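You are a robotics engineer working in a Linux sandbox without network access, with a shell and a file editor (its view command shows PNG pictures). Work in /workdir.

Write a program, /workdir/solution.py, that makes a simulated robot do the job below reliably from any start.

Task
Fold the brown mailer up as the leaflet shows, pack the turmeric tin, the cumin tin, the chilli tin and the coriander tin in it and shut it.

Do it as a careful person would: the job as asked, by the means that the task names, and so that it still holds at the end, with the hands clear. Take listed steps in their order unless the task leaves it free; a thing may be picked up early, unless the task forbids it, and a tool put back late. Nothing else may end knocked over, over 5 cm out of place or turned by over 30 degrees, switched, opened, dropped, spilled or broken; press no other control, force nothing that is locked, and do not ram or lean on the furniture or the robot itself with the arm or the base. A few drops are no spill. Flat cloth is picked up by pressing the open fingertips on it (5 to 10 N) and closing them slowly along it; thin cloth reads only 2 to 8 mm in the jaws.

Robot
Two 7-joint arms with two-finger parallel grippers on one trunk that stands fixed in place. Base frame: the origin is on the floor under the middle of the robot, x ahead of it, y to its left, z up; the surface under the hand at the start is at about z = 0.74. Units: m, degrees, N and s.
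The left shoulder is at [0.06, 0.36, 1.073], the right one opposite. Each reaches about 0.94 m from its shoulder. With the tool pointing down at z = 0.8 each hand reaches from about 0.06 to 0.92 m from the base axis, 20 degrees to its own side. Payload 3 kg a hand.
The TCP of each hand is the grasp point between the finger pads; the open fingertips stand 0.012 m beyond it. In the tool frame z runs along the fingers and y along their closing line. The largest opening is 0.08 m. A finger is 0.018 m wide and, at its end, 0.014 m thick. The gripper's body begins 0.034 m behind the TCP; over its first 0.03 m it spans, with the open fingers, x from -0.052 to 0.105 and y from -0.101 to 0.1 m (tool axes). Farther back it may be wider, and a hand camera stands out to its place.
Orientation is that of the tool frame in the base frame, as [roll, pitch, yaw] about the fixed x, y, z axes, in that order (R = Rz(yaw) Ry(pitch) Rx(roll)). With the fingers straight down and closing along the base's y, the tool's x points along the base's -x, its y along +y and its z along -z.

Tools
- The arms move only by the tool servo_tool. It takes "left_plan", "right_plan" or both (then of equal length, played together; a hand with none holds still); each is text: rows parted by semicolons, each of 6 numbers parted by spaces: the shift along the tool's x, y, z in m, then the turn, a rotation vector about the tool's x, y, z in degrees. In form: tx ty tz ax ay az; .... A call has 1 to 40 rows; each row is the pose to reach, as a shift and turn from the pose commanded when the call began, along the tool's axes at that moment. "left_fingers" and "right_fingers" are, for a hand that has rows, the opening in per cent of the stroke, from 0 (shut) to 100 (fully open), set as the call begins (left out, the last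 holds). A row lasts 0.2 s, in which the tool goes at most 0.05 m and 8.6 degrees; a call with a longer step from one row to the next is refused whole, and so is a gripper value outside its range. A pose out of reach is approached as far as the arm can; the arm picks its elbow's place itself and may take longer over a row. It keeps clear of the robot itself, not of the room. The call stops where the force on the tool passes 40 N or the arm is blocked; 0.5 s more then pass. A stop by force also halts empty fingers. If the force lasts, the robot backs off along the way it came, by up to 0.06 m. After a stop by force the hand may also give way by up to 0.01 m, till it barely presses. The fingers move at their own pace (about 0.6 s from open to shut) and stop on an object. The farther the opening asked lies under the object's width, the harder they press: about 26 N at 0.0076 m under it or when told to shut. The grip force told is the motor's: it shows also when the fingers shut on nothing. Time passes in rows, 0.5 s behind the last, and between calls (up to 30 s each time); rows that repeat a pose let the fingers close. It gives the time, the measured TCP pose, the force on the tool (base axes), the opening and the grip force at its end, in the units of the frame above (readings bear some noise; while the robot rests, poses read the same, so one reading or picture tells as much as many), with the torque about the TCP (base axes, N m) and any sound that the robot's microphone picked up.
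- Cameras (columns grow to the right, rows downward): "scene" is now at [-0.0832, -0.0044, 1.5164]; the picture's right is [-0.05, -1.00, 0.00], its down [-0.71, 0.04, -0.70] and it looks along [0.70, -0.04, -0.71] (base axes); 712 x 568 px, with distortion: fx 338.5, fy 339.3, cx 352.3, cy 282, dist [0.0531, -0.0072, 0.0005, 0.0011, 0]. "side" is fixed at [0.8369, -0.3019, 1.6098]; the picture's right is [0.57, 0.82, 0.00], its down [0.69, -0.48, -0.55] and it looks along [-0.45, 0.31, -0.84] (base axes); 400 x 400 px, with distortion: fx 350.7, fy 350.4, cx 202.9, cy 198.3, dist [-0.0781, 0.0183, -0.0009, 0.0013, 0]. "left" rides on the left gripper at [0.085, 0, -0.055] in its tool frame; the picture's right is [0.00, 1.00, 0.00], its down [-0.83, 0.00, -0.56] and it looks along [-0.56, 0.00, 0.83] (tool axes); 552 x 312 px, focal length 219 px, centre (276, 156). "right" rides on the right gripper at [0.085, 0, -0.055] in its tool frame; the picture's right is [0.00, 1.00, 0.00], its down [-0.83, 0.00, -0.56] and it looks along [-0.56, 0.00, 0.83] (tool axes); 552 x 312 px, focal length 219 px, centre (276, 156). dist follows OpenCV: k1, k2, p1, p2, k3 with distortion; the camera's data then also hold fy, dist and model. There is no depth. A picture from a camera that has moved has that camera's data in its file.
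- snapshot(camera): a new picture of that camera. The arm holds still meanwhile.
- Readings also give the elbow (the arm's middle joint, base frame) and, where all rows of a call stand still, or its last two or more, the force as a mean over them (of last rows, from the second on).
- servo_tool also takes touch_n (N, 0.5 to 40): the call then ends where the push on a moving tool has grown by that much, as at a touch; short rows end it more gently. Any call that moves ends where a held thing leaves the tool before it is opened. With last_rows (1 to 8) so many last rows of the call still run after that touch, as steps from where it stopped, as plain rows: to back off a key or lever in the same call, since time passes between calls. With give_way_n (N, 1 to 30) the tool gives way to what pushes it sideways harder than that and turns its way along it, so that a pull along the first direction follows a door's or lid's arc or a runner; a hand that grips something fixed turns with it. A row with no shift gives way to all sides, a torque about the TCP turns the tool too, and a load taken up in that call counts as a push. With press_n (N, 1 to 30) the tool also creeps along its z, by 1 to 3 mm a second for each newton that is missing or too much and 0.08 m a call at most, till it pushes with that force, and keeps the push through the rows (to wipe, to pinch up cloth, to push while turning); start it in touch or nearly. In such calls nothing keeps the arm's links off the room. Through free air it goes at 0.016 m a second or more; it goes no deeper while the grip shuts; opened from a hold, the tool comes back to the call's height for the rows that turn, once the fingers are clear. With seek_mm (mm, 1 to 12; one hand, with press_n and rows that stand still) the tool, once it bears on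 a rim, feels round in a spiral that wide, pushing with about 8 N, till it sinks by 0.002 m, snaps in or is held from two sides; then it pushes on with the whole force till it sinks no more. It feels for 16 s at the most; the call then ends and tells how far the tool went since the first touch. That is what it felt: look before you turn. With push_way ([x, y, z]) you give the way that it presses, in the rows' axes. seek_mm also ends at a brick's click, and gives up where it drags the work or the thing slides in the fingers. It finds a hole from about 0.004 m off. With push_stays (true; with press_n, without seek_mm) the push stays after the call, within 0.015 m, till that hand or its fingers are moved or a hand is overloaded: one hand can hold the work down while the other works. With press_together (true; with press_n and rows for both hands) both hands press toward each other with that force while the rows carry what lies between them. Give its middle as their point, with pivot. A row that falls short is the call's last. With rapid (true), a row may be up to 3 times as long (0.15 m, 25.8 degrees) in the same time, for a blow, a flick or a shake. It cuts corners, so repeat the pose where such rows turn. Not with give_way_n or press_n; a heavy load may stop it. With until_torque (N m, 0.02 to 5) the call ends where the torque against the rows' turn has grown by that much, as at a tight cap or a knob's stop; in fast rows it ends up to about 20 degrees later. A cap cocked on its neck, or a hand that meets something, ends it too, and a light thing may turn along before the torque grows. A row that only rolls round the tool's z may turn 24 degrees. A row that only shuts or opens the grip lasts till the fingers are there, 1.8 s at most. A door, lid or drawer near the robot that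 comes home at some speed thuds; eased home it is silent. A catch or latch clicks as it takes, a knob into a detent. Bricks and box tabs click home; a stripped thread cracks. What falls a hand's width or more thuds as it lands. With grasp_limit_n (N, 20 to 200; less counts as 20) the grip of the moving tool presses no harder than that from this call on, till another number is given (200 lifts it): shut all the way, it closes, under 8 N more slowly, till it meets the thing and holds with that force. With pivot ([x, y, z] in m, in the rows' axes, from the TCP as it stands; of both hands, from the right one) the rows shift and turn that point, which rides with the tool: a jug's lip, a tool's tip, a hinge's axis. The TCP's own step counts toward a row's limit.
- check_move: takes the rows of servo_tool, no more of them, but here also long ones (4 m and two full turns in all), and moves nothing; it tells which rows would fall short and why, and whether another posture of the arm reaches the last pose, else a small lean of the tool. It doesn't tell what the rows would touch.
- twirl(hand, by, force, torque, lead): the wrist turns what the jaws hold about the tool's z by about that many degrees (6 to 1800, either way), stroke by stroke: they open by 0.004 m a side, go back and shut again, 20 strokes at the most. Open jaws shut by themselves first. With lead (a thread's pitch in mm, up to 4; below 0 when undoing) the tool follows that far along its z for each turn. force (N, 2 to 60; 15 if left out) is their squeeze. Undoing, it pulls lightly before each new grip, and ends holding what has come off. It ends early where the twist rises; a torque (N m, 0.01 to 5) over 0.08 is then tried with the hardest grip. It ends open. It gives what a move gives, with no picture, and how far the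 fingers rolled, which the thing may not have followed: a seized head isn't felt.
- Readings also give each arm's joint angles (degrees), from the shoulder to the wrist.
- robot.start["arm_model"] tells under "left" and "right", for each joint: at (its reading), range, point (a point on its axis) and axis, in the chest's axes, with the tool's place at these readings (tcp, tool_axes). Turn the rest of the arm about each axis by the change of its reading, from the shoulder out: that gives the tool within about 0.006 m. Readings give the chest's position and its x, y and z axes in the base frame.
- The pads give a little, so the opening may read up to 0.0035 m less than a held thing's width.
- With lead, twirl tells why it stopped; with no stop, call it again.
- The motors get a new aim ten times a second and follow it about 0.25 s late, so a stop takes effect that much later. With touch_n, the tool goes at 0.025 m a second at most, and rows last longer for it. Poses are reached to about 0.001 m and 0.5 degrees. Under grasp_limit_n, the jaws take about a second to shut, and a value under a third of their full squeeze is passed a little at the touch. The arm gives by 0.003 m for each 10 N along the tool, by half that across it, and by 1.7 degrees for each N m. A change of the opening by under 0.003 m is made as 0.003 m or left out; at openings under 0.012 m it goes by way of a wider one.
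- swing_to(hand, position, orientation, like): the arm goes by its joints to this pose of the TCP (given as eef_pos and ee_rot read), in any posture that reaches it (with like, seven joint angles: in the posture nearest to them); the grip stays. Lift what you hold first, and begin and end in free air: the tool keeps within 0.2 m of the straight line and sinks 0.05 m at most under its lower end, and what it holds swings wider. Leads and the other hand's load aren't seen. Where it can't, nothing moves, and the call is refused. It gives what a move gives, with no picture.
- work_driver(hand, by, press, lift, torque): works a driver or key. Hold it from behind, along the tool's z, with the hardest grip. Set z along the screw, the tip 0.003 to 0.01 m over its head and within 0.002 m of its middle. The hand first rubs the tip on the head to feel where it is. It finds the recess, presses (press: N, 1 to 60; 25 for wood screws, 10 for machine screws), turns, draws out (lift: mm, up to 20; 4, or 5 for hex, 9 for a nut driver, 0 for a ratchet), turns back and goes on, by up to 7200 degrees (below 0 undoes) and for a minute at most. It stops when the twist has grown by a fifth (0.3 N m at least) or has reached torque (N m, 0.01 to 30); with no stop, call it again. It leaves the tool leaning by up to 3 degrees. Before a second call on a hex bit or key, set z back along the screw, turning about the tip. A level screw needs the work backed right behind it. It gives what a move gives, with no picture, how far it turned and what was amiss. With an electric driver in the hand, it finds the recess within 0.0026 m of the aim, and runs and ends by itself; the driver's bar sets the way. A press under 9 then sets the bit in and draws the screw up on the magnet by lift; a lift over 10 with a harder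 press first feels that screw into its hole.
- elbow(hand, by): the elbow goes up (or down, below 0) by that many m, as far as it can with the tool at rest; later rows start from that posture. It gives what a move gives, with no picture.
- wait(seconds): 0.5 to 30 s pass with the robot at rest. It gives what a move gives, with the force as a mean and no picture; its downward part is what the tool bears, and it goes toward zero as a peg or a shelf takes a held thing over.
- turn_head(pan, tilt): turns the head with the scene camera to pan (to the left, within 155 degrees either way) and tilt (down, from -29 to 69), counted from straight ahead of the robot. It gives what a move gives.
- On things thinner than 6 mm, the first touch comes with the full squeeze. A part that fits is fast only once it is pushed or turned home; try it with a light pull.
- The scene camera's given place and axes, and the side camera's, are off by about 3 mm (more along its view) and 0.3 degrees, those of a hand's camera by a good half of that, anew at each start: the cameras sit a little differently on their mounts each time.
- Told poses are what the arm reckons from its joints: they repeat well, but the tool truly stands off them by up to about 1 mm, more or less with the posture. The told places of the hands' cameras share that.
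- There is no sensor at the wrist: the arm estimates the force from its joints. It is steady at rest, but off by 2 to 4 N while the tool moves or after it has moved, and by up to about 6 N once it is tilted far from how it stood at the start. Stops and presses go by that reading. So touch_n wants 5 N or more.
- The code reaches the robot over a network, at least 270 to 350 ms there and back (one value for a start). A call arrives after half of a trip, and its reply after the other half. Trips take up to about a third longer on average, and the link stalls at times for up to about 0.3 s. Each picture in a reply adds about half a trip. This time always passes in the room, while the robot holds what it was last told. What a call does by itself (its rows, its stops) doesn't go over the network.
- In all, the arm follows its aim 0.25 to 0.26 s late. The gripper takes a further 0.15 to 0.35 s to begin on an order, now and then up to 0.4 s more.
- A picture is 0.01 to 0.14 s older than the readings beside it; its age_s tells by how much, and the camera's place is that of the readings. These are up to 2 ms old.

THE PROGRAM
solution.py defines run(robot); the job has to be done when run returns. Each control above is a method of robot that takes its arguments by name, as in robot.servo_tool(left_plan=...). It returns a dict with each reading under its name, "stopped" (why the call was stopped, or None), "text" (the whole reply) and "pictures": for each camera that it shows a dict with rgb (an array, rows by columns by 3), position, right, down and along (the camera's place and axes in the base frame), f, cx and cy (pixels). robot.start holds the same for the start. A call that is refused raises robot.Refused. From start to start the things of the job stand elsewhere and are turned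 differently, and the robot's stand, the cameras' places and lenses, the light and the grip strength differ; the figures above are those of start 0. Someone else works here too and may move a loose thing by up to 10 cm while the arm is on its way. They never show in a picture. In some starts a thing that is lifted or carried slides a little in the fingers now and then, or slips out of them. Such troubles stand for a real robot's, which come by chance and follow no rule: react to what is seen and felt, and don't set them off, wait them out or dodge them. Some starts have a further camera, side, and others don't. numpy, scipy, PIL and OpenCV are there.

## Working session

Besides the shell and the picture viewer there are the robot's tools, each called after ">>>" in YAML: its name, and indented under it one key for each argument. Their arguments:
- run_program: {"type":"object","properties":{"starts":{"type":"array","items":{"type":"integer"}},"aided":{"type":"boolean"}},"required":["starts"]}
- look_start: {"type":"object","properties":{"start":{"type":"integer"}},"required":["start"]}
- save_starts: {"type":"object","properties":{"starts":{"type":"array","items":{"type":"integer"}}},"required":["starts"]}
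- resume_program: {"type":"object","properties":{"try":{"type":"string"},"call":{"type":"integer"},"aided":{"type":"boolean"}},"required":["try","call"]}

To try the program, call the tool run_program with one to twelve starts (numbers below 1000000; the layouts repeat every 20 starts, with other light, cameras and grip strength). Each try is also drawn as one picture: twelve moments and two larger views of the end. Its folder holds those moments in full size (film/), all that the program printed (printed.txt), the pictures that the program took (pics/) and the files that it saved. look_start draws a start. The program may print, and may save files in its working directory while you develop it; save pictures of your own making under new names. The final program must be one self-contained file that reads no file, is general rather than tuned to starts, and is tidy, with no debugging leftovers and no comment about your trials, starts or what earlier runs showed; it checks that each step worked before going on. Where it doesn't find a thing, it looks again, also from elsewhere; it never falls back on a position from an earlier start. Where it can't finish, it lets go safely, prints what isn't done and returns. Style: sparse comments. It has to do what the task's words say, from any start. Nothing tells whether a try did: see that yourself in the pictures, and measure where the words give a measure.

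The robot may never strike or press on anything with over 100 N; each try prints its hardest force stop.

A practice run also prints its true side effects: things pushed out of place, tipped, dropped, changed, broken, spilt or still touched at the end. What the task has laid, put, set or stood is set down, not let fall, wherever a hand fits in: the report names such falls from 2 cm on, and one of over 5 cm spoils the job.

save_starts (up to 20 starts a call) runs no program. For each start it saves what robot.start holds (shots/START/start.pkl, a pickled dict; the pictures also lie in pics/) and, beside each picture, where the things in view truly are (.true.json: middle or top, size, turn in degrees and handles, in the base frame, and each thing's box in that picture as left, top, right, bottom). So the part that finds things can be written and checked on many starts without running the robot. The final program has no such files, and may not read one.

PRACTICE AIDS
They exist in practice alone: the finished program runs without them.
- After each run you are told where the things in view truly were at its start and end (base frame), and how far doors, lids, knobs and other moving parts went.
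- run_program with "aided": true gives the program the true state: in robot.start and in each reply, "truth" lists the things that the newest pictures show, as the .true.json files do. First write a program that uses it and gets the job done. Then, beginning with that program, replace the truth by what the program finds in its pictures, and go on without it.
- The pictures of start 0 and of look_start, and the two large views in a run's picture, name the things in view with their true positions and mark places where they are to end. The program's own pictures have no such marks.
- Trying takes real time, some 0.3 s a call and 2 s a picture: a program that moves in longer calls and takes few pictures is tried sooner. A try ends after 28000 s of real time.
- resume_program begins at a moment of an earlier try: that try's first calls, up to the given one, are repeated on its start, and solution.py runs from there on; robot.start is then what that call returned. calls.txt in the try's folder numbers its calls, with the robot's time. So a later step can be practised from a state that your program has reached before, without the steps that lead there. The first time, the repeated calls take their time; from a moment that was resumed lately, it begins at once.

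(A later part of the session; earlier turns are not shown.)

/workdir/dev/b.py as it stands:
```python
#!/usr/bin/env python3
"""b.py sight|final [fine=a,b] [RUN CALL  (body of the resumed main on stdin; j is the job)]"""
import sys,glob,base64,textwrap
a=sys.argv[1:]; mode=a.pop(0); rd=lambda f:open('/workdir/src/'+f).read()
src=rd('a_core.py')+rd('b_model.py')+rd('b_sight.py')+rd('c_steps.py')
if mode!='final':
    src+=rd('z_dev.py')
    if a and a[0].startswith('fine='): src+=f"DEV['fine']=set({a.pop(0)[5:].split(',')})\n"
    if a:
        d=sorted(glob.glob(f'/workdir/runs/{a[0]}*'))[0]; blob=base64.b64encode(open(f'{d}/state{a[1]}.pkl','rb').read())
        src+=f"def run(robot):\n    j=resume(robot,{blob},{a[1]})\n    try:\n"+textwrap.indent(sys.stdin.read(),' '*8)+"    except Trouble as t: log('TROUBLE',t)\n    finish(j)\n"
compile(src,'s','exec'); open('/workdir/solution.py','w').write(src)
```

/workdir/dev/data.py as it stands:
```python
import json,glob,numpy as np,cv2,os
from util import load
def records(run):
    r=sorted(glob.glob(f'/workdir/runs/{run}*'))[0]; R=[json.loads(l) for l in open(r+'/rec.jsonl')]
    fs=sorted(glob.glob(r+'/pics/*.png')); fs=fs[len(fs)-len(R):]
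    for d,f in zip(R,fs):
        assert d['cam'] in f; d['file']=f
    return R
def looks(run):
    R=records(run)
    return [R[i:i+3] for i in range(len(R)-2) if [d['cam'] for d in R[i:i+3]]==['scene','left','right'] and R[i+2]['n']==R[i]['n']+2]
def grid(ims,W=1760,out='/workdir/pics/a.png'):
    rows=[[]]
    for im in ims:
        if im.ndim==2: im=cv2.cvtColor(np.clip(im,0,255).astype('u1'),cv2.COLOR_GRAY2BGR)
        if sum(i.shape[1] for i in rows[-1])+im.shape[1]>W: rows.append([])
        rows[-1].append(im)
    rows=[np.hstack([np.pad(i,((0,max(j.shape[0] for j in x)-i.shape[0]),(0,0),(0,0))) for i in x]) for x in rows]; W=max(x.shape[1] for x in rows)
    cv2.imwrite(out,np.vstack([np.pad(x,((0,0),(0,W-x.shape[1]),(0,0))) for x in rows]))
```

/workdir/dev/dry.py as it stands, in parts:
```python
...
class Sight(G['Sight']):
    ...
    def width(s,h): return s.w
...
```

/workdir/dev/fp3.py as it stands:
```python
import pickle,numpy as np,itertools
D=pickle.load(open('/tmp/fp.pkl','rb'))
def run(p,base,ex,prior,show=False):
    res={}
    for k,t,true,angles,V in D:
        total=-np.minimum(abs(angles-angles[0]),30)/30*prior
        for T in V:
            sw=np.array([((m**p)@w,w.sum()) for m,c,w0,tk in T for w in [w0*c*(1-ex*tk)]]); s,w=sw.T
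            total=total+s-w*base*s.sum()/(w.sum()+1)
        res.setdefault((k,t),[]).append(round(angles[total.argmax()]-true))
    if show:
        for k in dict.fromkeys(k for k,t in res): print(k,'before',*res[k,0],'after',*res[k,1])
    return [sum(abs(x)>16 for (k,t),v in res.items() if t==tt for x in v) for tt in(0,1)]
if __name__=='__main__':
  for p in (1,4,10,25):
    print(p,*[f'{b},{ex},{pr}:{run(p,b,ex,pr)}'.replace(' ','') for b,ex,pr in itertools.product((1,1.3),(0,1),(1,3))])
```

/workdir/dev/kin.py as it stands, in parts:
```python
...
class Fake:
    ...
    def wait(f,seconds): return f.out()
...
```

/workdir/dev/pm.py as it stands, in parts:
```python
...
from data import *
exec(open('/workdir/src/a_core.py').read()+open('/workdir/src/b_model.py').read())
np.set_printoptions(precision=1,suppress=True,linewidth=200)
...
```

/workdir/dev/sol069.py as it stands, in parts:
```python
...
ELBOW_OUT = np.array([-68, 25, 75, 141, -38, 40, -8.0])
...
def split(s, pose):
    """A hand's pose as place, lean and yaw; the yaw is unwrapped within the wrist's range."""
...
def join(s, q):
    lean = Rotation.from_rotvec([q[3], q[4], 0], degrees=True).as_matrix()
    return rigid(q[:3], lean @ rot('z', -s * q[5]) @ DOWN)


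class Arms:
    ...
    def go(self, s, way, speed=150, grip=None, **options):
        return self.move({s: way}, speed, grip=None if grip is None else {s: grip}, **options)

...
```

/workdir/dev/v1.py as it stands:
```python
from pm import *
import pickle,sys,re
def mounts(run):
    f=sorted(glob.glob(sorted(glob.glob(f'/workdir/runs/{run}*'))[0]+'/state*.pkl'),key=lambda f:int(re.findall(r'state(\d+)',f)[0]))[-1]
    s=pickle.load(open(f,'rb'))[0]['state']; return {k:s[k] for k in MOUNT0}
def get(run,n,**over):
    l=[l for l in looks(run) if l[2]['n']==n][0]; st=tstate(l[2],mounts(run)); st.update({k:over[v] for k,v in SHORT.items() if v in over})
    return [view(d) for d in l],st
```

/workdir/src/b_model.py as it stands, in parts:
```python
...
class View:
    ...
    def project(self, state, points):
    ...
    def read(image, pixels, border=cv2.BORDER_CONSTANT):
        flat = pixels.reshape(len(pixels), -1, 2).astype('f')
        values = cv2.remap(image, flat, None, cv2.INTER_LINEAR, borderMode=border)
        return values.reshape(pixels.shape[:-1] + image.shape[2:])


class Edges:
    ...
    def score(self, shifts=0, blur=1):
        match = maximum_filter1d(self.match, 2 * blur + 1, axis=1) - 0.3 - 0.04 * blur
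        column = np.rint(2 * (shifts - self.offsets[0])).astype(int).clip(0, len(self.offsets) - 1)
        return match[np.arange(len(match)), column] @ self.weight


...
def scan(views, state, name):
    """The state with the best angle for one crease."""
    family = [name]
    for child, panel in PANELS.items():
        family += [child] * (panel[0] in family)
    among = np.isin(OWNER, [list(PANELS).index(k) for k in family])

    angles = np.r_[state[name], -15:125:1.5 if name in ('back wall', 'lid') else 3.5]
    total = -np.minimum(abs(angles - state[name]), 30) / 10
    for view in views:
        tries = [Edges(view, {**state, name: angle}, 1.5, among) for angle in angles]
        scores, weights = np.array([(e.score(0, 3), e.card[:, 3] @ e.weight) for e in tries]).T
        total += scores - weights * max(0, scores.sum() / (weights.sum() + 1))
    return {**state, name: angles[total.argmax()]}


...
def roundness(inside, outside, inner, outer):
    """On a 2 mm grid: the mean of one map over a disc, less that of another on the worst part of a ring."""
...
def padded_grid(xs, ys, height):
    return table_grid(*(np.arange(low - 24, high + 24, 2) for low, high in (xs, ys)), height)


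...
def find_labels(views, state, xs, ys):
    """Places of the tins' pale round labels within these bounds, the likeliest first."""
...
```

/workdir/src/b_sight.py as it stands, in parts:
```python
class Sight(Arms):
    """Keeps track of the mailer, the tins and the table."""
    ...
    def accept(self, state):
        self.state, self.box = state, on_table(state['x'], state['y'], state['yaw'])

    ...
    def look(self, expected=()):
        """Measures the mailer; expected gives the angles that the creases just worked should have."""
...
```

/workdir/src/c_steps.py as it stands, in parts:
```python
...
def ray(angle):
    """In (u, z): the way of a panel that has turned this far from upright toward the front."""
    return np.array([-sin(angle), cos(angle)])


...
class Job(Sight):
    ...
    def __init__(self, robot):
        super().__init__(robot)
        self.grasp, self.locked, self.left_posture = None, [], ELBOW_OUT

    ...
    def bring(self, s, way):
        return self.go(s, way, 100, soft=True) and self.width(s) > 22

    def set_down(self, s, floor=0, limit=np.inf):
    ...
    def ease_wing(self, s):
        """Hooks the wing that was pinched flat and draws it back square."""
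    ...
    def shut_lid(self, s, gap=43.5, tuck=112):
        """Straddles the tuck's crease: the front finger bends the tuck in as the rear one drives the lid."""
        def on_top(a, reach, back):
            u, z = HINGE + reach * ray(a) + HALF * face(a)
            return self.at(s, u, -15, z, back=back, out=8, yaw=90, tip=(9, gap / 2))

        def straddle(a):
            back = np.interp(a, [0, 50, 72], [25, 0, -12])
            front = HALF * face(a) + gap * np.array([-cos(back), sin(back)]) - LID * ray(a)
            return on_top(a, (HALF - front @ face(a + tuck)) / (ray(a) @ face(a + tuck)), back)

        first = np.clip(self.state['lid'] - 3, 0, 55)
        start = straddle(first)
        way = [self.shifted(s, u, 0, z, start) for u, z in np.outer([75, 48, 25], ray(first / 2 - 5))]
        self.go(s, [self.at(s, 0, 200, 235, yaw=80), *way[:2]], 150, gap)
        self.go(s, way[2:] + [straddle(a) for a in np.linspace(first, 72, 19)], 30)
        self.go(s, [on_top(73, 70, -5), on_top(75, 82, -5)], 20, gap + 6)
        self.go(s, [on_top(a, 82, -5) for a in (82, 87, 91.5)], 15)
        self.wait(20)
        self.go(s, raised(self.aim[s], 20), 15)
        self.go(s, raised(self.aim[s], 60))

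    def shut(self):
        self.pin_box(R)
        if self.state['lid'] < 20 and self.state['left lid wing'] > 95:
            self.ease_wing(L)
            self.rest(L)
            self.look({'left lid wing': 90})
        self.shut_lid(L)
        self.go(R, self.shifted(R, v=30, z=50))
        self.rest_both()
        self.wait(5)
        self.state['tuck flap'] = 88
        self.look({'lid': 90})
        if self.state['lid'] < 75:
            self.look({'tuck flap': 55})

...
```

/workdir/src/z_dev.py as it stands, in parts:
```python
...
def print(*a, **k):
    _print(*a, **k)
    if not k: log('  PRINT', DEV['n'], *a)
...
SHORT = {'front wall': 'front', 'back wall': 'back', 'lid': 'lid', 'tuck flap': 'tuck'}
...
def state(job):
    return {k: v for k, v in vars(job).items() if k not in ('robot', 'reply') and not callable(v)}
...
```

```bash
cd /workdir && ls runs | tail -15; cat dev/fp.py; echo ----; cat dev/fp2.py; python3 - <<'E'
import sys; sys.path.insert(0,'dev')
from fp3 import *
for b in (1,1.15,1.25,1.3,1.4,1.5,1.7): print(b, run(1,b,0,3), run(1,b,0,2), run(1,b,0,4))
run(1,1.3,0,3,True)
E
```

```text
071_start6
072_start6
073_start6
074_start1
075_start1
076_start12
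076_start20
076_start22
076_start24
076_start25
076_start26
076_start27
076_start29
076_start30
076_start31
# for each crease: the scan on the look before its step (should stay low) and after it (should be right)
from v1 import *
import os
EXP={'front wall':85,'back wall':80,'right back ear':74,'left back ear':74,'left front ear':86,'right front ear':86,'right outer wall':89.5,'left outer wall':89.5,'right lid wing':90,'left lid wing':100,'tuck flap':54}
def cases(runs):
    for run in runs:
        LS=[l for l in looks(run) if not l[2]['where'] or l[2]['where'][0].split('+')[0] not in('take_front','take_tuck','pack','carry','drag_to_edge')]
        for k,e in EXP.items():
            i=next((i for i,l in enumerate(LS) if l[2]['angle'][SHORT[k]]>e-25),None)
            if i: yield run,k,e,LS[i-1][2]['n'],LS[i][2]['n']
if __name__=='__main__':
    runs=[os.path.basename(r) for r in sorted(glob.glob('/workdir/runs/076*'))]; res={}
    for run,k,e,*ns in cases(runs):
        for t,n in enumerate(ns):
            vs,st=get(run,n); res.setdefault((k,t),[]).append(round(scan(vs,{**st,k:e},k)[k]-st[k]))
    for k in EXP: print(k,'before',*res[k,0],'after',*res[k,1])
----
from fp import *
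import pickle
EXP['lid']=90
runs=[os.path.basename(r) for r in sorted(glob.glob('/workdir/runs/076*'))]; D=[]
for run,k,e,*ns in cases(runs):
    family=[k]
    for child,panel in PANELS.items(): family+=[child]*(panel[0] in family)
    among=np.isin(OWNER,[list(PANELS).index(x) for x in family])
    for t,n in enumerate(ns):
        vs,st=get(run,n); angles=np.r_[e,-15:125:1.5 if k in('back wall','lid') else 3.5]; V=[]
        for v in vs:
            rest=Edges(v,st,1.5,~among); T=[]
            for a in angles:
                E=Edges(v,{**st,k:a},1.5,among)
                d=E.middle[:,None]-rest.middle[None]
                taken=((abs((d*rest.normal).sum(2))<2.5)&(norm(d,axis=2)<10)&(abs(E.normal@rest.normal.T)>.9)).any(1)
                T.append((E.match.max(1,initial=0),E.card[:,3],E.weight,taken))
            V.append(T)
        D.append((k,t,st[k],angles,V))
pickle.dump(D,open('/tmp/fp.pkl','wb'))
1 [21, 0] [9, 0] [28, 0]
1.15 [9, 0] [3, 0] [23, 0]
1.25 [4, 0] [3, 0] [16, 0]
1.3 [1, 0] [1, 0] [11, 0]
1.4 [1, 3] [0, 5] [7, 1]
1.5 [1, 8] [1, 10] [6, 8]
1.7 [3, 16] [1, 17] [6, 12]
front wall before -1 2 -1 -4 -1 -4 -1 2 -1 -1 after 0 0 0 0 0 -1 0 -1 -1 1
back wall before -10 -11 -10 -10 -11 -9 -10 -12 -11 1 after 0 -1 -1 0 0 -1 0 -1 -1 0
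right back ear before 0 -3 -3 -3 0 4 -3 0 -3 0 after 0 1 0 0 0 0 1 -1 0 1
left back ear before 4 0 0 4 0 0 4 0 0 4 after 2 1 1 1 2 2 2 1 1 2
left front ear before -4 -3 -1 0 1 -2 -4 0 -2 -4 after 0 0 0 0 1 0 0 0 0 1
right front ear before 0 -3 -1 0 -2 -2 0 -3 -2 0 after 0 1 0 0 0 1 0 0 0 1
right outer wall before 2 2 2 2 2 2 2 2 2 2 after 0 0 0 0 0 -3 0 0 0 0
left outer wall before -1 -1 -1 -1 -1 -1 -1 -1 -1 -1 after 0 0 0 0 0 0 0 0 0 -3
right lid wing before 10 -15 -12 -11 13 7 90 0 -14 10 after 1 4 2 0 1 2 1 2 4 3
left lid wing before 12 -1 12 -15 -1 6 -1 2 12 -8 after 4 -4 1 -3 1 4 4 -4 0 1
tuck flap before -3 4 -3 0 3 -1 7 3 -15 0 after -2 -2 -2 -1 -1 -2 -2 -2 -2 -2
lid before 2 -1 0 -1 1 4 -1 0 2 after 0 0 -1 -1 -1 -1 -2 -1 -3
```

```bash
cd /workdir && cat dev/dry.py; cat dev/dry2.sh; cat dev/lq.py; nproc
```

```text
# dry run of the whole job on the kinematic model: clearances per step
import sys,numpy as np,json
import kin
rd=lambda f:open('/workdir/src/'+f).read()
G={}; exec(rd('a_core.py')+rd('b_model.py')+rd('b_sight.py'),G)
class Sight(G['Sight']):
    def views(s,*a): return []
    def look(s,e=()):
        s.state.update(e); s.state.update(x=s.box[0,3],y=s.box[1,3],yaw=G['heading'](s.box)); return []
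    def width(s,h): return s.w
    def spot_tins(s,v,**k): s.n+=1; return s.n>3
    def tin_below(s,h,p): return p
    def survey(s,vs):
        for v in vs: s.move({h:s.at(h,*v[:3],yaw=v[3],frame=G['WORLD']) for h in(1,-1)})
G['Sight']=Sight; exec(rd('c_steps.py'),G); Job=G['Job']; on_table=G['on_table']
def make(edge,foot=None):
    f=kin.Fake(); f.Refused=KeyError; j=Job(f); j.edge=edge; j.foot=foot or edge+425; j.leaflet=(-350,200); j.w=3; j.n=0; j.wall=-530
    so=f.servo_tool; f.leaf=[]
    def servo(**a):
        o=so(**a)
        ys,zs=(g.ravel() for g in np.meshgrid(np.linspace(*j.leaflet,40),np.arange(0,280,10))); P=np.c_[j.foot+.4*zs,ys,740+zs]
        f.leaf.append(round(min(G['clearance'](f.c[s],0,P) for s in(1,-1)))); return o
    f.servo_tool=servo
    return f,j
def report(f,name,j4=65):
    r=f.report(); leaf=min(f.leaf+[99]); f.leaf=[]
    if r and (r[1][0]<20 or r[3]<15 or r[5][0]<8 or r[7][0]<5 or r[9]<20 or r[11][0]<j4 or leaf<12): print('  ',name,*r,'leaf',leaf)
def wrap(f,j,names):
    for n in names.split():
        def w(*a,n=n,fn=getattr(j,n),**k):
            if n=='crease_tuck': j.w=3
            r=fn(*a,**k); report(f,n+str(a[:1] if n!='survey' else ''))
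            if n=='fold_wing': j.w=8
            if n=='leave_wing': j.w=3
            return r
        setattr(j,n,w)
if __name__=='__main__':
  for edge in map(int,sys.argv[1:]):
    f,j=make(edge); print(edge)
    wrap(f,j,'rest survey find_tins raise_front take_front carry let_go bend_back push_back raise_back fold_front_ear fold_back_ear roll_side prop_lid leave_lid take_tuck fold_wing leave_wing crease_tuck pin_box ease_wing shut_lid withdraw')
    j.lock_side=lambda s:(j.go(s,j.at(s,-8,90,19)),j.go(s,j.shifted(s,z=70)),report(f,'lock'),1)
    def drag(): j.box=on_table(edge+88.5,60,-3)
    def pk(): j.rest_both(); j.tins={k:j.box[:2,3] for k in G['TINS']}
    j.drag_to_edge=drag; j.box=on_table(edge+130,0,0); j.pack_tins=pk
    j.work(); j.withdraw()
cd /workdir/dev; for g in "0 1 2 3 4 5 6 7 8 9" "10 11 12 13 14 15 16 17 18 19"; do OMP_NUM_THREADS=1 python3 dry2.py $g > /tmp/d_${g%% *}.txt 2>&1 & done; wait; cat /tmp/d_{0,10}.txt | cut -c1-220 | head -${1:-36}
#!/usr/bin/env python3
# only the odd lines of the logs of a run
import sys,glob,re
run=sys.argv[1] if sys.argv[1:] else sorted(glob.glob('/workdir/runs/*'))[-1].split('/')[-1][:3]
for d in sorted(glob.glob(f'/workdir/runs/{run}*')):
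    out=[]
    for l in open(d+'/log.txt'):
        l=re.sub(r' +',' ',l.strip()).replace('[ ','['); w=l.split()
        pairs=[abs(int(a)-int(b)) for k,a,b in re.findall(r'(\w+):(-?\d+)/(-?\d+)',l) if not(k=='back' and 30<int(b)<37)]
        if l.startswith('<'): keep=max(pairs+[0])>9 or re.search(r'tins|\ds |s0\.|err',l)
        elif l.startswith('['): keep='click' not in l
        elif w[0]=='END': keep=1; l=re.sub(r' \w+=(8[7-9]|9[0-2])\b','',l).replace("'",'').replace(', ',',')
        elif w[0] in('PRINT','TROUBLE'): keep=1
        else: keep=re.search(r'F(3[1-9]|[4-9]\d)',l) or w[1] in sys.argv[2:]
        if keep: out.append(l[:170])
    print('==',d.split('/')[-1],' | '.join(out)[:2200])
2
```

```bash
cd /workdir && cat dev/v1.py | head -40; tail -12 runs/076_start26/log.txt | cut -c1-250; tail -12 runs/076_start12/log.txt | cut -c1-250; ls runs/076_start26 | head -30 | tr '\n' ' '
```

```text
from pm import *
import pickle,sys,re
def mounts(run):
    f=sorted(glob.glob(sorted(glob.glob(f'/workdir/runs/{run}*'))[0]+'/state*.pkl'),key=lambda f:int(re.findall(r'state(\d+)',f)[0]))[-1]
    s=pickle.load(open(f,'rb'))[0]['state']; return {k:s[k] for k in MOUNT0}
def get(run,n,**over):
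    l=[l for l in looks(run) if l[2]['n']==n][0]; st=tstate(l[2],mounts(run)); st.update({k:over[v] for k,v in SHORT.items() if v in over})
    return [view(d) for d in l],st
473 leave_wing l t966  off[4.3 0.1 1.9] lid=-1 llw=103
<479 tuck:60/56 llw:97/103     >
457 fold_flaps l True t968   
482 ease_wing l t994   llw=84
<490 llw:81/84     >
   [492] shut_lid+15 l F[2 1 6] w44.0  lid=-5 tuck=69 stopped in row 8 (left hand): the force on the tool passed its limit at 46 N (the readings are from after the   
490 shut_lid l t1005  off[ 2.5 -0.1  0.1] 
479 shut t1005  off[ 2.5 -0.1  0.1] 
  PRINT 492 Starting again on shutting the lid: stopped in row 8 (left hand): the force on the tool passed its limit at 46 N (the readings are from after the stop); the commanded pose is now the measured one
492 withdraw t1027  off[ 4.4  0.5 -0.2] lid=0 tuck=56
<504 lid:89/0 tuck:122/56 llw:93/84 rlw:93/88     >
END [488.    1.7   1.2] front=90 back=89 lid=0 tuck=56 lfe=90 lbe=90 low=90 lwt=90 liw=89 llw=84 rfe=90 rbe=90 row=90 rwt=89 riw=90 rlw=88 {'tur': [-23, 30, 16], 'cum': [23, 32, 16], 'chi': [-21, -30, 16], 'cor': [24, -29, 16]}
435 fold_flaps r False t926   
462 fold_wing l t949   llw=165
468 crease_tuck r t960  off[ 2.2 -0.4  1.9] tuck=56 llw=172
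472 leave_wing l t968  off[5.3 0.4 1.8] llw=103
<478 tuck:53/56 llw:106/103     >
456 fold_flaps l True t970   
481 ease_wing l t997   llw=91
<489 llw:87/91     >
489 shut_lid l t1042  off[-12.7   6.2   8.5] back=91 lid=90 tuck=90 rlw=89
<504 lid:90/90  moved[-13.8   6.3   8.7]   >
478 shut t1058   
END [494.3   6.    9.6] front=89 back=91 lid=90 tuck=90 lfe=90 lbe=90 low=90 lwt=90 liw=89 llw=91 rfe=90 rbe=90 row=90 rwt=90 riw=89 rlw=89 {'tur': [-19, 31, 16], 'cum': [26, 31, 16], 'chi': [26, -30, 16], 'cor': [-18, -29, 16]}
calls.txt film film.png joints.jsonl log.txt pics printed.txt rec.jsonl solution.py state114.pkl state122.pkl state126.pkl state138.pkl state145.pkl state148.pkl state159.pkl state164.pkl state172.pkl state188.pkl state196.pkl state204.pkl state219.pkl state227.pkl state235.pkl state243.pkl state25.pkl state254.pkl state266.pkl state270.pkl state284.pkl 
```

```bash
cd /workdir && python3 - <<'E'
import re
p='src/b_model.py'; s=open(p).read()
s=s.replace("total = -np.minimum(abs(angles - state[name]), 30) / 10","total = -np.minimum(abs(angles - state[name]), 30) / 14")
s=s.replace("total += scores - weights * max(0, scores.sum() / (weights.sum() + 1))","total += scores - weights * max(0, 1.22 * scores.sum() / (weights.sum() + 1))")
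open(p,'w').write(s)
E
sed -n 1,30p dev/pm.py; grep -n "def score" -A5 src/b_model.py
```

```text
import numpy as np,cv2,time
from data import *
exec(open('/workdir/src/a_core.py').read()+open('/workdir/src/b_model.py').read())
np.set_printoptions(precision=1,suppress=True,linewidth=200)
SHORT = {'front wall': 'front', 'back wall': 'back', 'lid': 'lid', 'tuck flap': 'tuck'}
for _s in 'left', 'right':
    SHORT.update({f'{_s} {k}': _s[0] + v for k, v in {'front ear': 'fe', 'back ear': 'be', 'outer wall': 'ow', 'wall top': 'wt', 'inner wall': 'iw', 'lid wing': 'lw'}.items()})
MOUNT0={(c,i):0. for c in('scene','left','right') for i in range(6)}
def tstate(d,m=MOUNT0): return {**{k:d['angle'][v] for k,v in SHORT.items()},**dict(zip(('x','y','yaw'),d['box'])),**m}
def view(d): return View(d['cam'],load(d['file']),None if d['cam']=='scene' else d['reply'][d['cam']+'_width']*1000)
def xyw(s): return np.array([s['x'],s['y'],s['yaw']])
def draw(v,st,k=3,pad=12,feat=False,size=None):
    e=Edges(v,st,1); P=v.project(st,piece_points(st))[e.index]
    if not len(P): return np.zeros((10,10,3),'u1')
    lo=np.maximum(P[:,:2].reshape(-1,2).min(0)-pad,0).astype(int); hi=(P[:,:2].reshape(-1,2).max(0)+pad).astype(int)
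    im=np.clip((v.lens['rgb'][:,:,::-1]/255.)**.7*255,0,255).astype('u1')
    if feat:
        g=np.sqrt(sum((np.gradient(v.plain,axis=a)**2).sum(2) for a in(0,1))); im=cv2.cvtColor(np.clip(g*25,0,255).astype('u1'),cv2.COLOR_GRAY2BGR)
    im=im[lo[1]:hi[1],lo[0]:hi[0]]
    if size: k=min(size/im.shape[0],size*1.4/im.shape[1])
    im=cv2.resize(im,None,fx=k,fy=k,interpolation=cv2.INTER_CUBIC)
    for p,m in zip(P,e.match[:,2]):
        for t in(.25,.75):
            q=(p[0]*t+p[1]*(1-t)-lo+.5)*k-.5; cv2.circle(im,tuple((q*16).astype(int).tolist()),12,(0,255,0) if m>.4 else (255,0,0) if m==.25 else (0,0,255),-1,cv2.LINE_AA,4)
    return im
183:    def score(self, shifts=0, blur=1):
184-        match = maximum_filter1d(self.match, 2 * blur + 1, axis=1) - 0.3 - 0.04 * blur
185-        column = np.rint(2 * (shifts - self.offsets[0])).astype(int).clip(0, len(self.offsets) - 1)
186-        return match[np.arange(len(match)), column] @ self.weight
187-
188-
```

```bash
cd /workdir && python3 - <<'E'
p='src/b_model.py'; s=open(p).read()
old=s[s.index("        scores, weights = np.array([(e.score(0, 3)"):s.index("    return {**state, name: angles[total.argmax()]}")]
new="""        scores, weights = np.array([(e.match.max(1) @ seen, seen.sum())
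                                    for e in tries for seen in [e.card[:, 3] * e.weight]]).T
        total += scores - 1.22 * weights * scores.sum() / (weights.sum() + 1)
"""
s=s.replace(old,new).replace('''"""The state with the best angle for one crease."""''','''"""The state with the angle for one crease at which its edges match best, beyond chance."""''')
open(p,'w').write(s)
E
cat > dev/rl.py <<'E'
# replays every look of some runs through Sight.look, with the real chain of states where possible; also a recovery look at each
from v1 import *
import os
exec(open('/workdir/src/b_sight.py').read())
EXP={'front wall':85,'back wall':80,'right back ear':74,'left back ear':74,'left front ear':86,'right front ear':86,'right outer wall':89.5,'left outer wall':89.5,'right lid wing':90,'left lid wing':100,'tuck flap':54,'lid':90}
rng=np.random.default_rng(0)
for run in sys.argv[1:]:
    LS=[l for l in looks(run) if not l[2]['where'] or l[2]['where'][0].split('+')[0] not in('take_front','take_tuck','pack','carry','drag_to_edge')]; out=[]
    for k,e in EXP.items():
        i=next((i for i,l in enumerate(LS) if l[2]['angle'][SHORT[k]]>e-25),None)
        if i is None: i=len(LS)
        r=[]
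        for l in LS[i-1:i+1]:
            vs,st=get(run,l[2]['n']); j=Sight.__new__(Sight); j.views=lambda:vs; j.usual=.4
            j.loose=[q for q in EXP if st[q]>30 and (st['left outer wall']<60 or 'lid' in q or 'tuck' in q)]
            j.accept({**st,**{q:st[q]+rng.normal()*1.5 for q in j.loose+['x','y']}})
            try: j.look({k:e}); r.append(round(j.state[k]-st[k]))
            except Trouble: r.append('T')
        out.append(f'{SHORT[k]}:'+'/'.join(map(str,r)))
    print(run[4:],*out,flush=True)
E
cd dev; export OMP_NUM_THREADS=1; (python3 rl.py 076_start{12,20,22,24,25} > /tmp/a.txt 2>&1 &  python3 rl.py 076_start{26,27,29,30,31} > /tmp/b.txt 2>&1; wait); cat /tmp/a.txt /tmp/b.txt
```

```text
start12 front:0/1 back:-10/0 rbe:-1/0 lbe:1/1 lfe:-2/5 rfe:-1/0 row:1/0 low:0/1 rlw:8/2 llw:11/4 tuck:0/2 lid:2/-1
start20 front:0/0 back:-11/0 rbe:-2/2 lbe:-1/0 lfe:-1/3 rfe:-1/-2 row:-1/0 low:-1/1 rlw:-15/5 llw:12/4 tuck:1/0 lid:2/-1
start22 front:0/0 back:-11/0 rbe:-1/-1 lbe:-1/1 lfe:-1/6 rfe:-1/6 row:0/0 low:0/1 rlw:-11/-3 llw:11/4 tuck:-3/2 lid:1/0
start24 front:-1/0 back:-11/0 rbe:-1/0 lbe:2/1 lfe:-1/2 rfe:-1/-2 row:0/0 low:-1/0 rlw:9/1 llw:-12/1 tuck:-3/0 lid:2/0
start25 front:-1/1 back:-11/0 rbe:-1/0 lbe:-1/1 lfe:-2/1 rfe:-1/1 row:1/0 low:0/1 rlw:9/-5 llw:12/7 tuck:4/0 lid:1/-1
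start26 front:-4/0 back:-11/0 rbe:0/0 lbe:-1/0 lfe:0/1 rfe:0/0 row:-1/-2 low:0/1 rlw:10/0 llw:6/4 tuck:0/0 lid:91
start27 front:0/0 back:-10/0 rbe:0/1 lbe:-1/1 lfe:-2/2 rfe:-1/3 row:-1/0 low:-1/1 rlw:14/1 llw:12/4 tuck:7/0 lid:90/-1
start29 front:0/-1 back:-11/0 rbe:0/0 lbe:0/0 lfe:0/3 rfe:0/0 row:0/0 low:-1/1 rlw:3/3 llw:2/0 tuck:4/-1 lid:91/-1
start30 front:0/0 back:-11/0 rbe:0/-1 lbe:-1/0 lfe:-1/6 rfe:0/0 row:0/-1 low:-1/1 rlw:-14/-8 llw:11/4 tuck:-11/-1 lid:1/-1
start31 front:-1/1 back:0/0 rbe:0/0 lbe:-1/1 lfe:-2/6 rfe:-1/1 row:1/-1 low:-1/0 rlw:13/1 llw:16/4 tuck:2/-1 lid:1/-2
```

```bash
cd /workdir/dev && cat > x6.py <<'E'
from v1 import *
import os
def score(views,state):
    xs,ys=((c-45,c+45) for c in (state['x'],state['y']))
    grid, T = padded_grid(xs, ys, 27), []
    for view in views:
        pixels = view.project(state, grid)
        pale, seen = view.read(view.pale * view.clear, pixels), view.read(view.clear, pixels)
        label = pale * np.clip(view.read(view.colour, pixels)[..., 2] + 1.1, 0, 1)
        T.append(np.maximum(roundness(label, np.maximum(pale, 0.7 - seen), 13, 20.5) - 0.25, 0)[12:-12,12:-12])
    return len(find_labels(views,state,xs,ys)),round(float(sum(T).max()),2)
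for r in sorted(glob.glob('/workdir/runs/076*')+glob.glob('/workdir/runs/069*')):
    run=os.path.basename(r); out=[]
    for l in looks(run)[-5:]:
        vs,st=get(run,l[2]['n']); out.append((round(st['lid']),*score(vs,st)))
    print(run,*out)
E
python3 x6.py
```

```text
069_start1 (2, 4, 1.48) (2, 4, 1.88) (1, 4, 0.72) (89, 0, 0.0) (89, 0, 0.0)
069_start12 (4, 3, 1.69) (4, 3, 2.12) (4, 3, 1.46) (4, 3, 2.13) (4, 3, 1.68)
069_start17 (1, 4, 1.8) (1, 4, 2.13) (1, 4, 1.14) (90, 0, 0.0) (90, 0, 0.0)
069_start18 (1, 4, 1.38) (1, 4, 1.87) (1, 4, 1.17) (90, 0, 0.0) (90, 0, 0.0)
069_start6 (0, 0, 0.0) (0, 0, 0.0) (0, 0, 0.0) (0, 0, 0.0) (0, 0, 0.0)
069_start8 (1, 4, 1.61) (1, 4, 1.82) (1, 4, 1.27) (90, 0, 0.0) (90, 0, 0.0)
076_start12 (1, 4, 2.09) (1, 4, 1.48) (1, 4, 1.41) (90, 0, 0.0) (90, 0, 0.0)
076_start20 (2, 4, 2.05) (1, 4, 1.66) (1, 4, 1.33) (90, 0, 0.0) (90, 0, 0.0)
076_start22 (2, 4, 2.13) (1, 4, 1.79) (1, 4, 1.44) (90, 0, 0.0) (90, 0, 0.0)
076_start24 (1, 4, 2.14) (1, 3, 1.68) (1, 4, 1.41) (89, 0, 0.0) (89, 0, 0.0)
076_start25 (1, 4, 2.15) (0, 4, 1.71) (1, 4, 1.4) (90, 0, 0.0) (90, 0, 0.0)
076_start26 (0, 4, 2.14) (-1, 4, 1.73) (-1, 4, 1.37) (0, 4, 1.71) (0, 4, 1.73)
076_start27 (1, 4, 1.88) (1, 4, 2.13) (1, 4, 1.5) (90, 0, 0.0) (90, 0, 0.0)
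076_start29 (1, 4, 1.64) (1, 4, 2.08) (-1, 4, 1.41) (90, 0, 0.0) (90, 0, 0.0)
076_start30 (0, 4, 2.14) (-1, 4, 1.96) (-1, 4, 1.41) (89, 0, 0.0) (89, 0, 0.0)
076_start31 (2, 4, 2.04) (1, 4, 1.29) (2, 4, 1.37) (90, 0, 0.0) (90, 0, 0.0)
```

```bash
cd /workdir && python3 - <<'E'
p='src/b_model.py'; s=open(p).read()
old="""
    angles = np.r_[state[name], -15:125:1.5 if name in ('back wall', 'lid') else 3.5]
"""
new="""    # The box's rim can pass for a shut lid, but not while the tins' labels show.
    gaping = name == 'lid' and find_labels(views, state, *((state[k] - 45, state[k] + 45) for k in 'xy'))
    angles = np.r_[state[name], -15:125:1.5 if name in ('back wall', 'lid') else 3.5]
    angles = angles[angles < 70] if gaping else angles
"""
assert old in s
s=s.replace("for k in family])\n"+old,"for k in family])\n"+new)
open(p,'w').write(s)
p='src/c_steps.py'; s=open(p).read()
def rep(a,b):
    global s
    assert s.count(a)==1,a
    s=s.replace(a,b)
rep("first = np.clip(self.state['lid'] - 3, 0, 55)","first = np.clip(self.state['lid'] - 3, -3, 55)")
rep("ray(first / 2 - 5))]","ray(first / 2 - 18))]")
rep("""        if self.state['lid'] < 20 and self.state['left lid wing'] > 95:
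            self.ease_wing(L)
""","""        if self.state['lid'] < 20 and (self.state['left lid wing'] > 95 or not self.eased):
            self.ease_wing(L)
            self.eased = True
""")
rep("self.grasp, self.locked, self.left_posture = None, [], ELBOW_OUT","self.grasp, self.locked, self.eased, self.left_posture = None, [], False, ELBOW_OUT")
rep("""        return self.go(s, way, 100, soft=True) and self.width(s) > 22
""","""        arrived = self.go(s, way, 100, soft=True)
        if not arrived:
            self.wait(0.5)
        return arrived and self.width(s) > 22
""")
open(p,'w').write(s)
E
sed -n '/^def scan/,/^def refine/p' src/b_model.py; cd dev; python3 dry.py 234 300 388 | grep -E "^[0-9]|shut|ease"
```

```text
def scan(views, state, name):
    """The state with the angle for one crease at which its edges match best, beyond chance."""
    family = [name]
    for child, panel in PANELS.items():
        family += [child] * (panel[0] in family)
    among = np.isin(OWNER, [list(PANELS).index(k) for k in family])
    # The box's rim can pass for a shut lid, but not while the tins' labels show.
    gaping = name == 'lid' and find_labels(views, state, *((state[k] - 45, state[k] + 45) for k in 'xy'))
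    angles = np.r_[state[name], -15:125:1.5 if name in ('back wall', 'lid') else 3.5]
    angles = angles[angles < 70] if gaping else angles
    total = -np.minimum(abs(angles - state[name]), 30) / 14
    for view in views:
        tries = [Edges(view, {**state, name: angle}, 1.5, among) for angle in angles]
        scores, weights = np.array([(e.match.max(1) @ seen, seen.sum())
                                    for e in tries for seen in [e.card[:, 3] * e.weight]]).T
        total += scores - 1.22 * weights * scores.sum() / (weights.sum() + 1)
    return {**state, name: angles[total.argmax()]}


def refine(views, state, spread, widths=(2.5, 1.8, 1.2, 0.9, 0.9)):
234
300
388
```

```bash
cd /workdir && python3 dev/b.py sight
```

```text
(no output)
```

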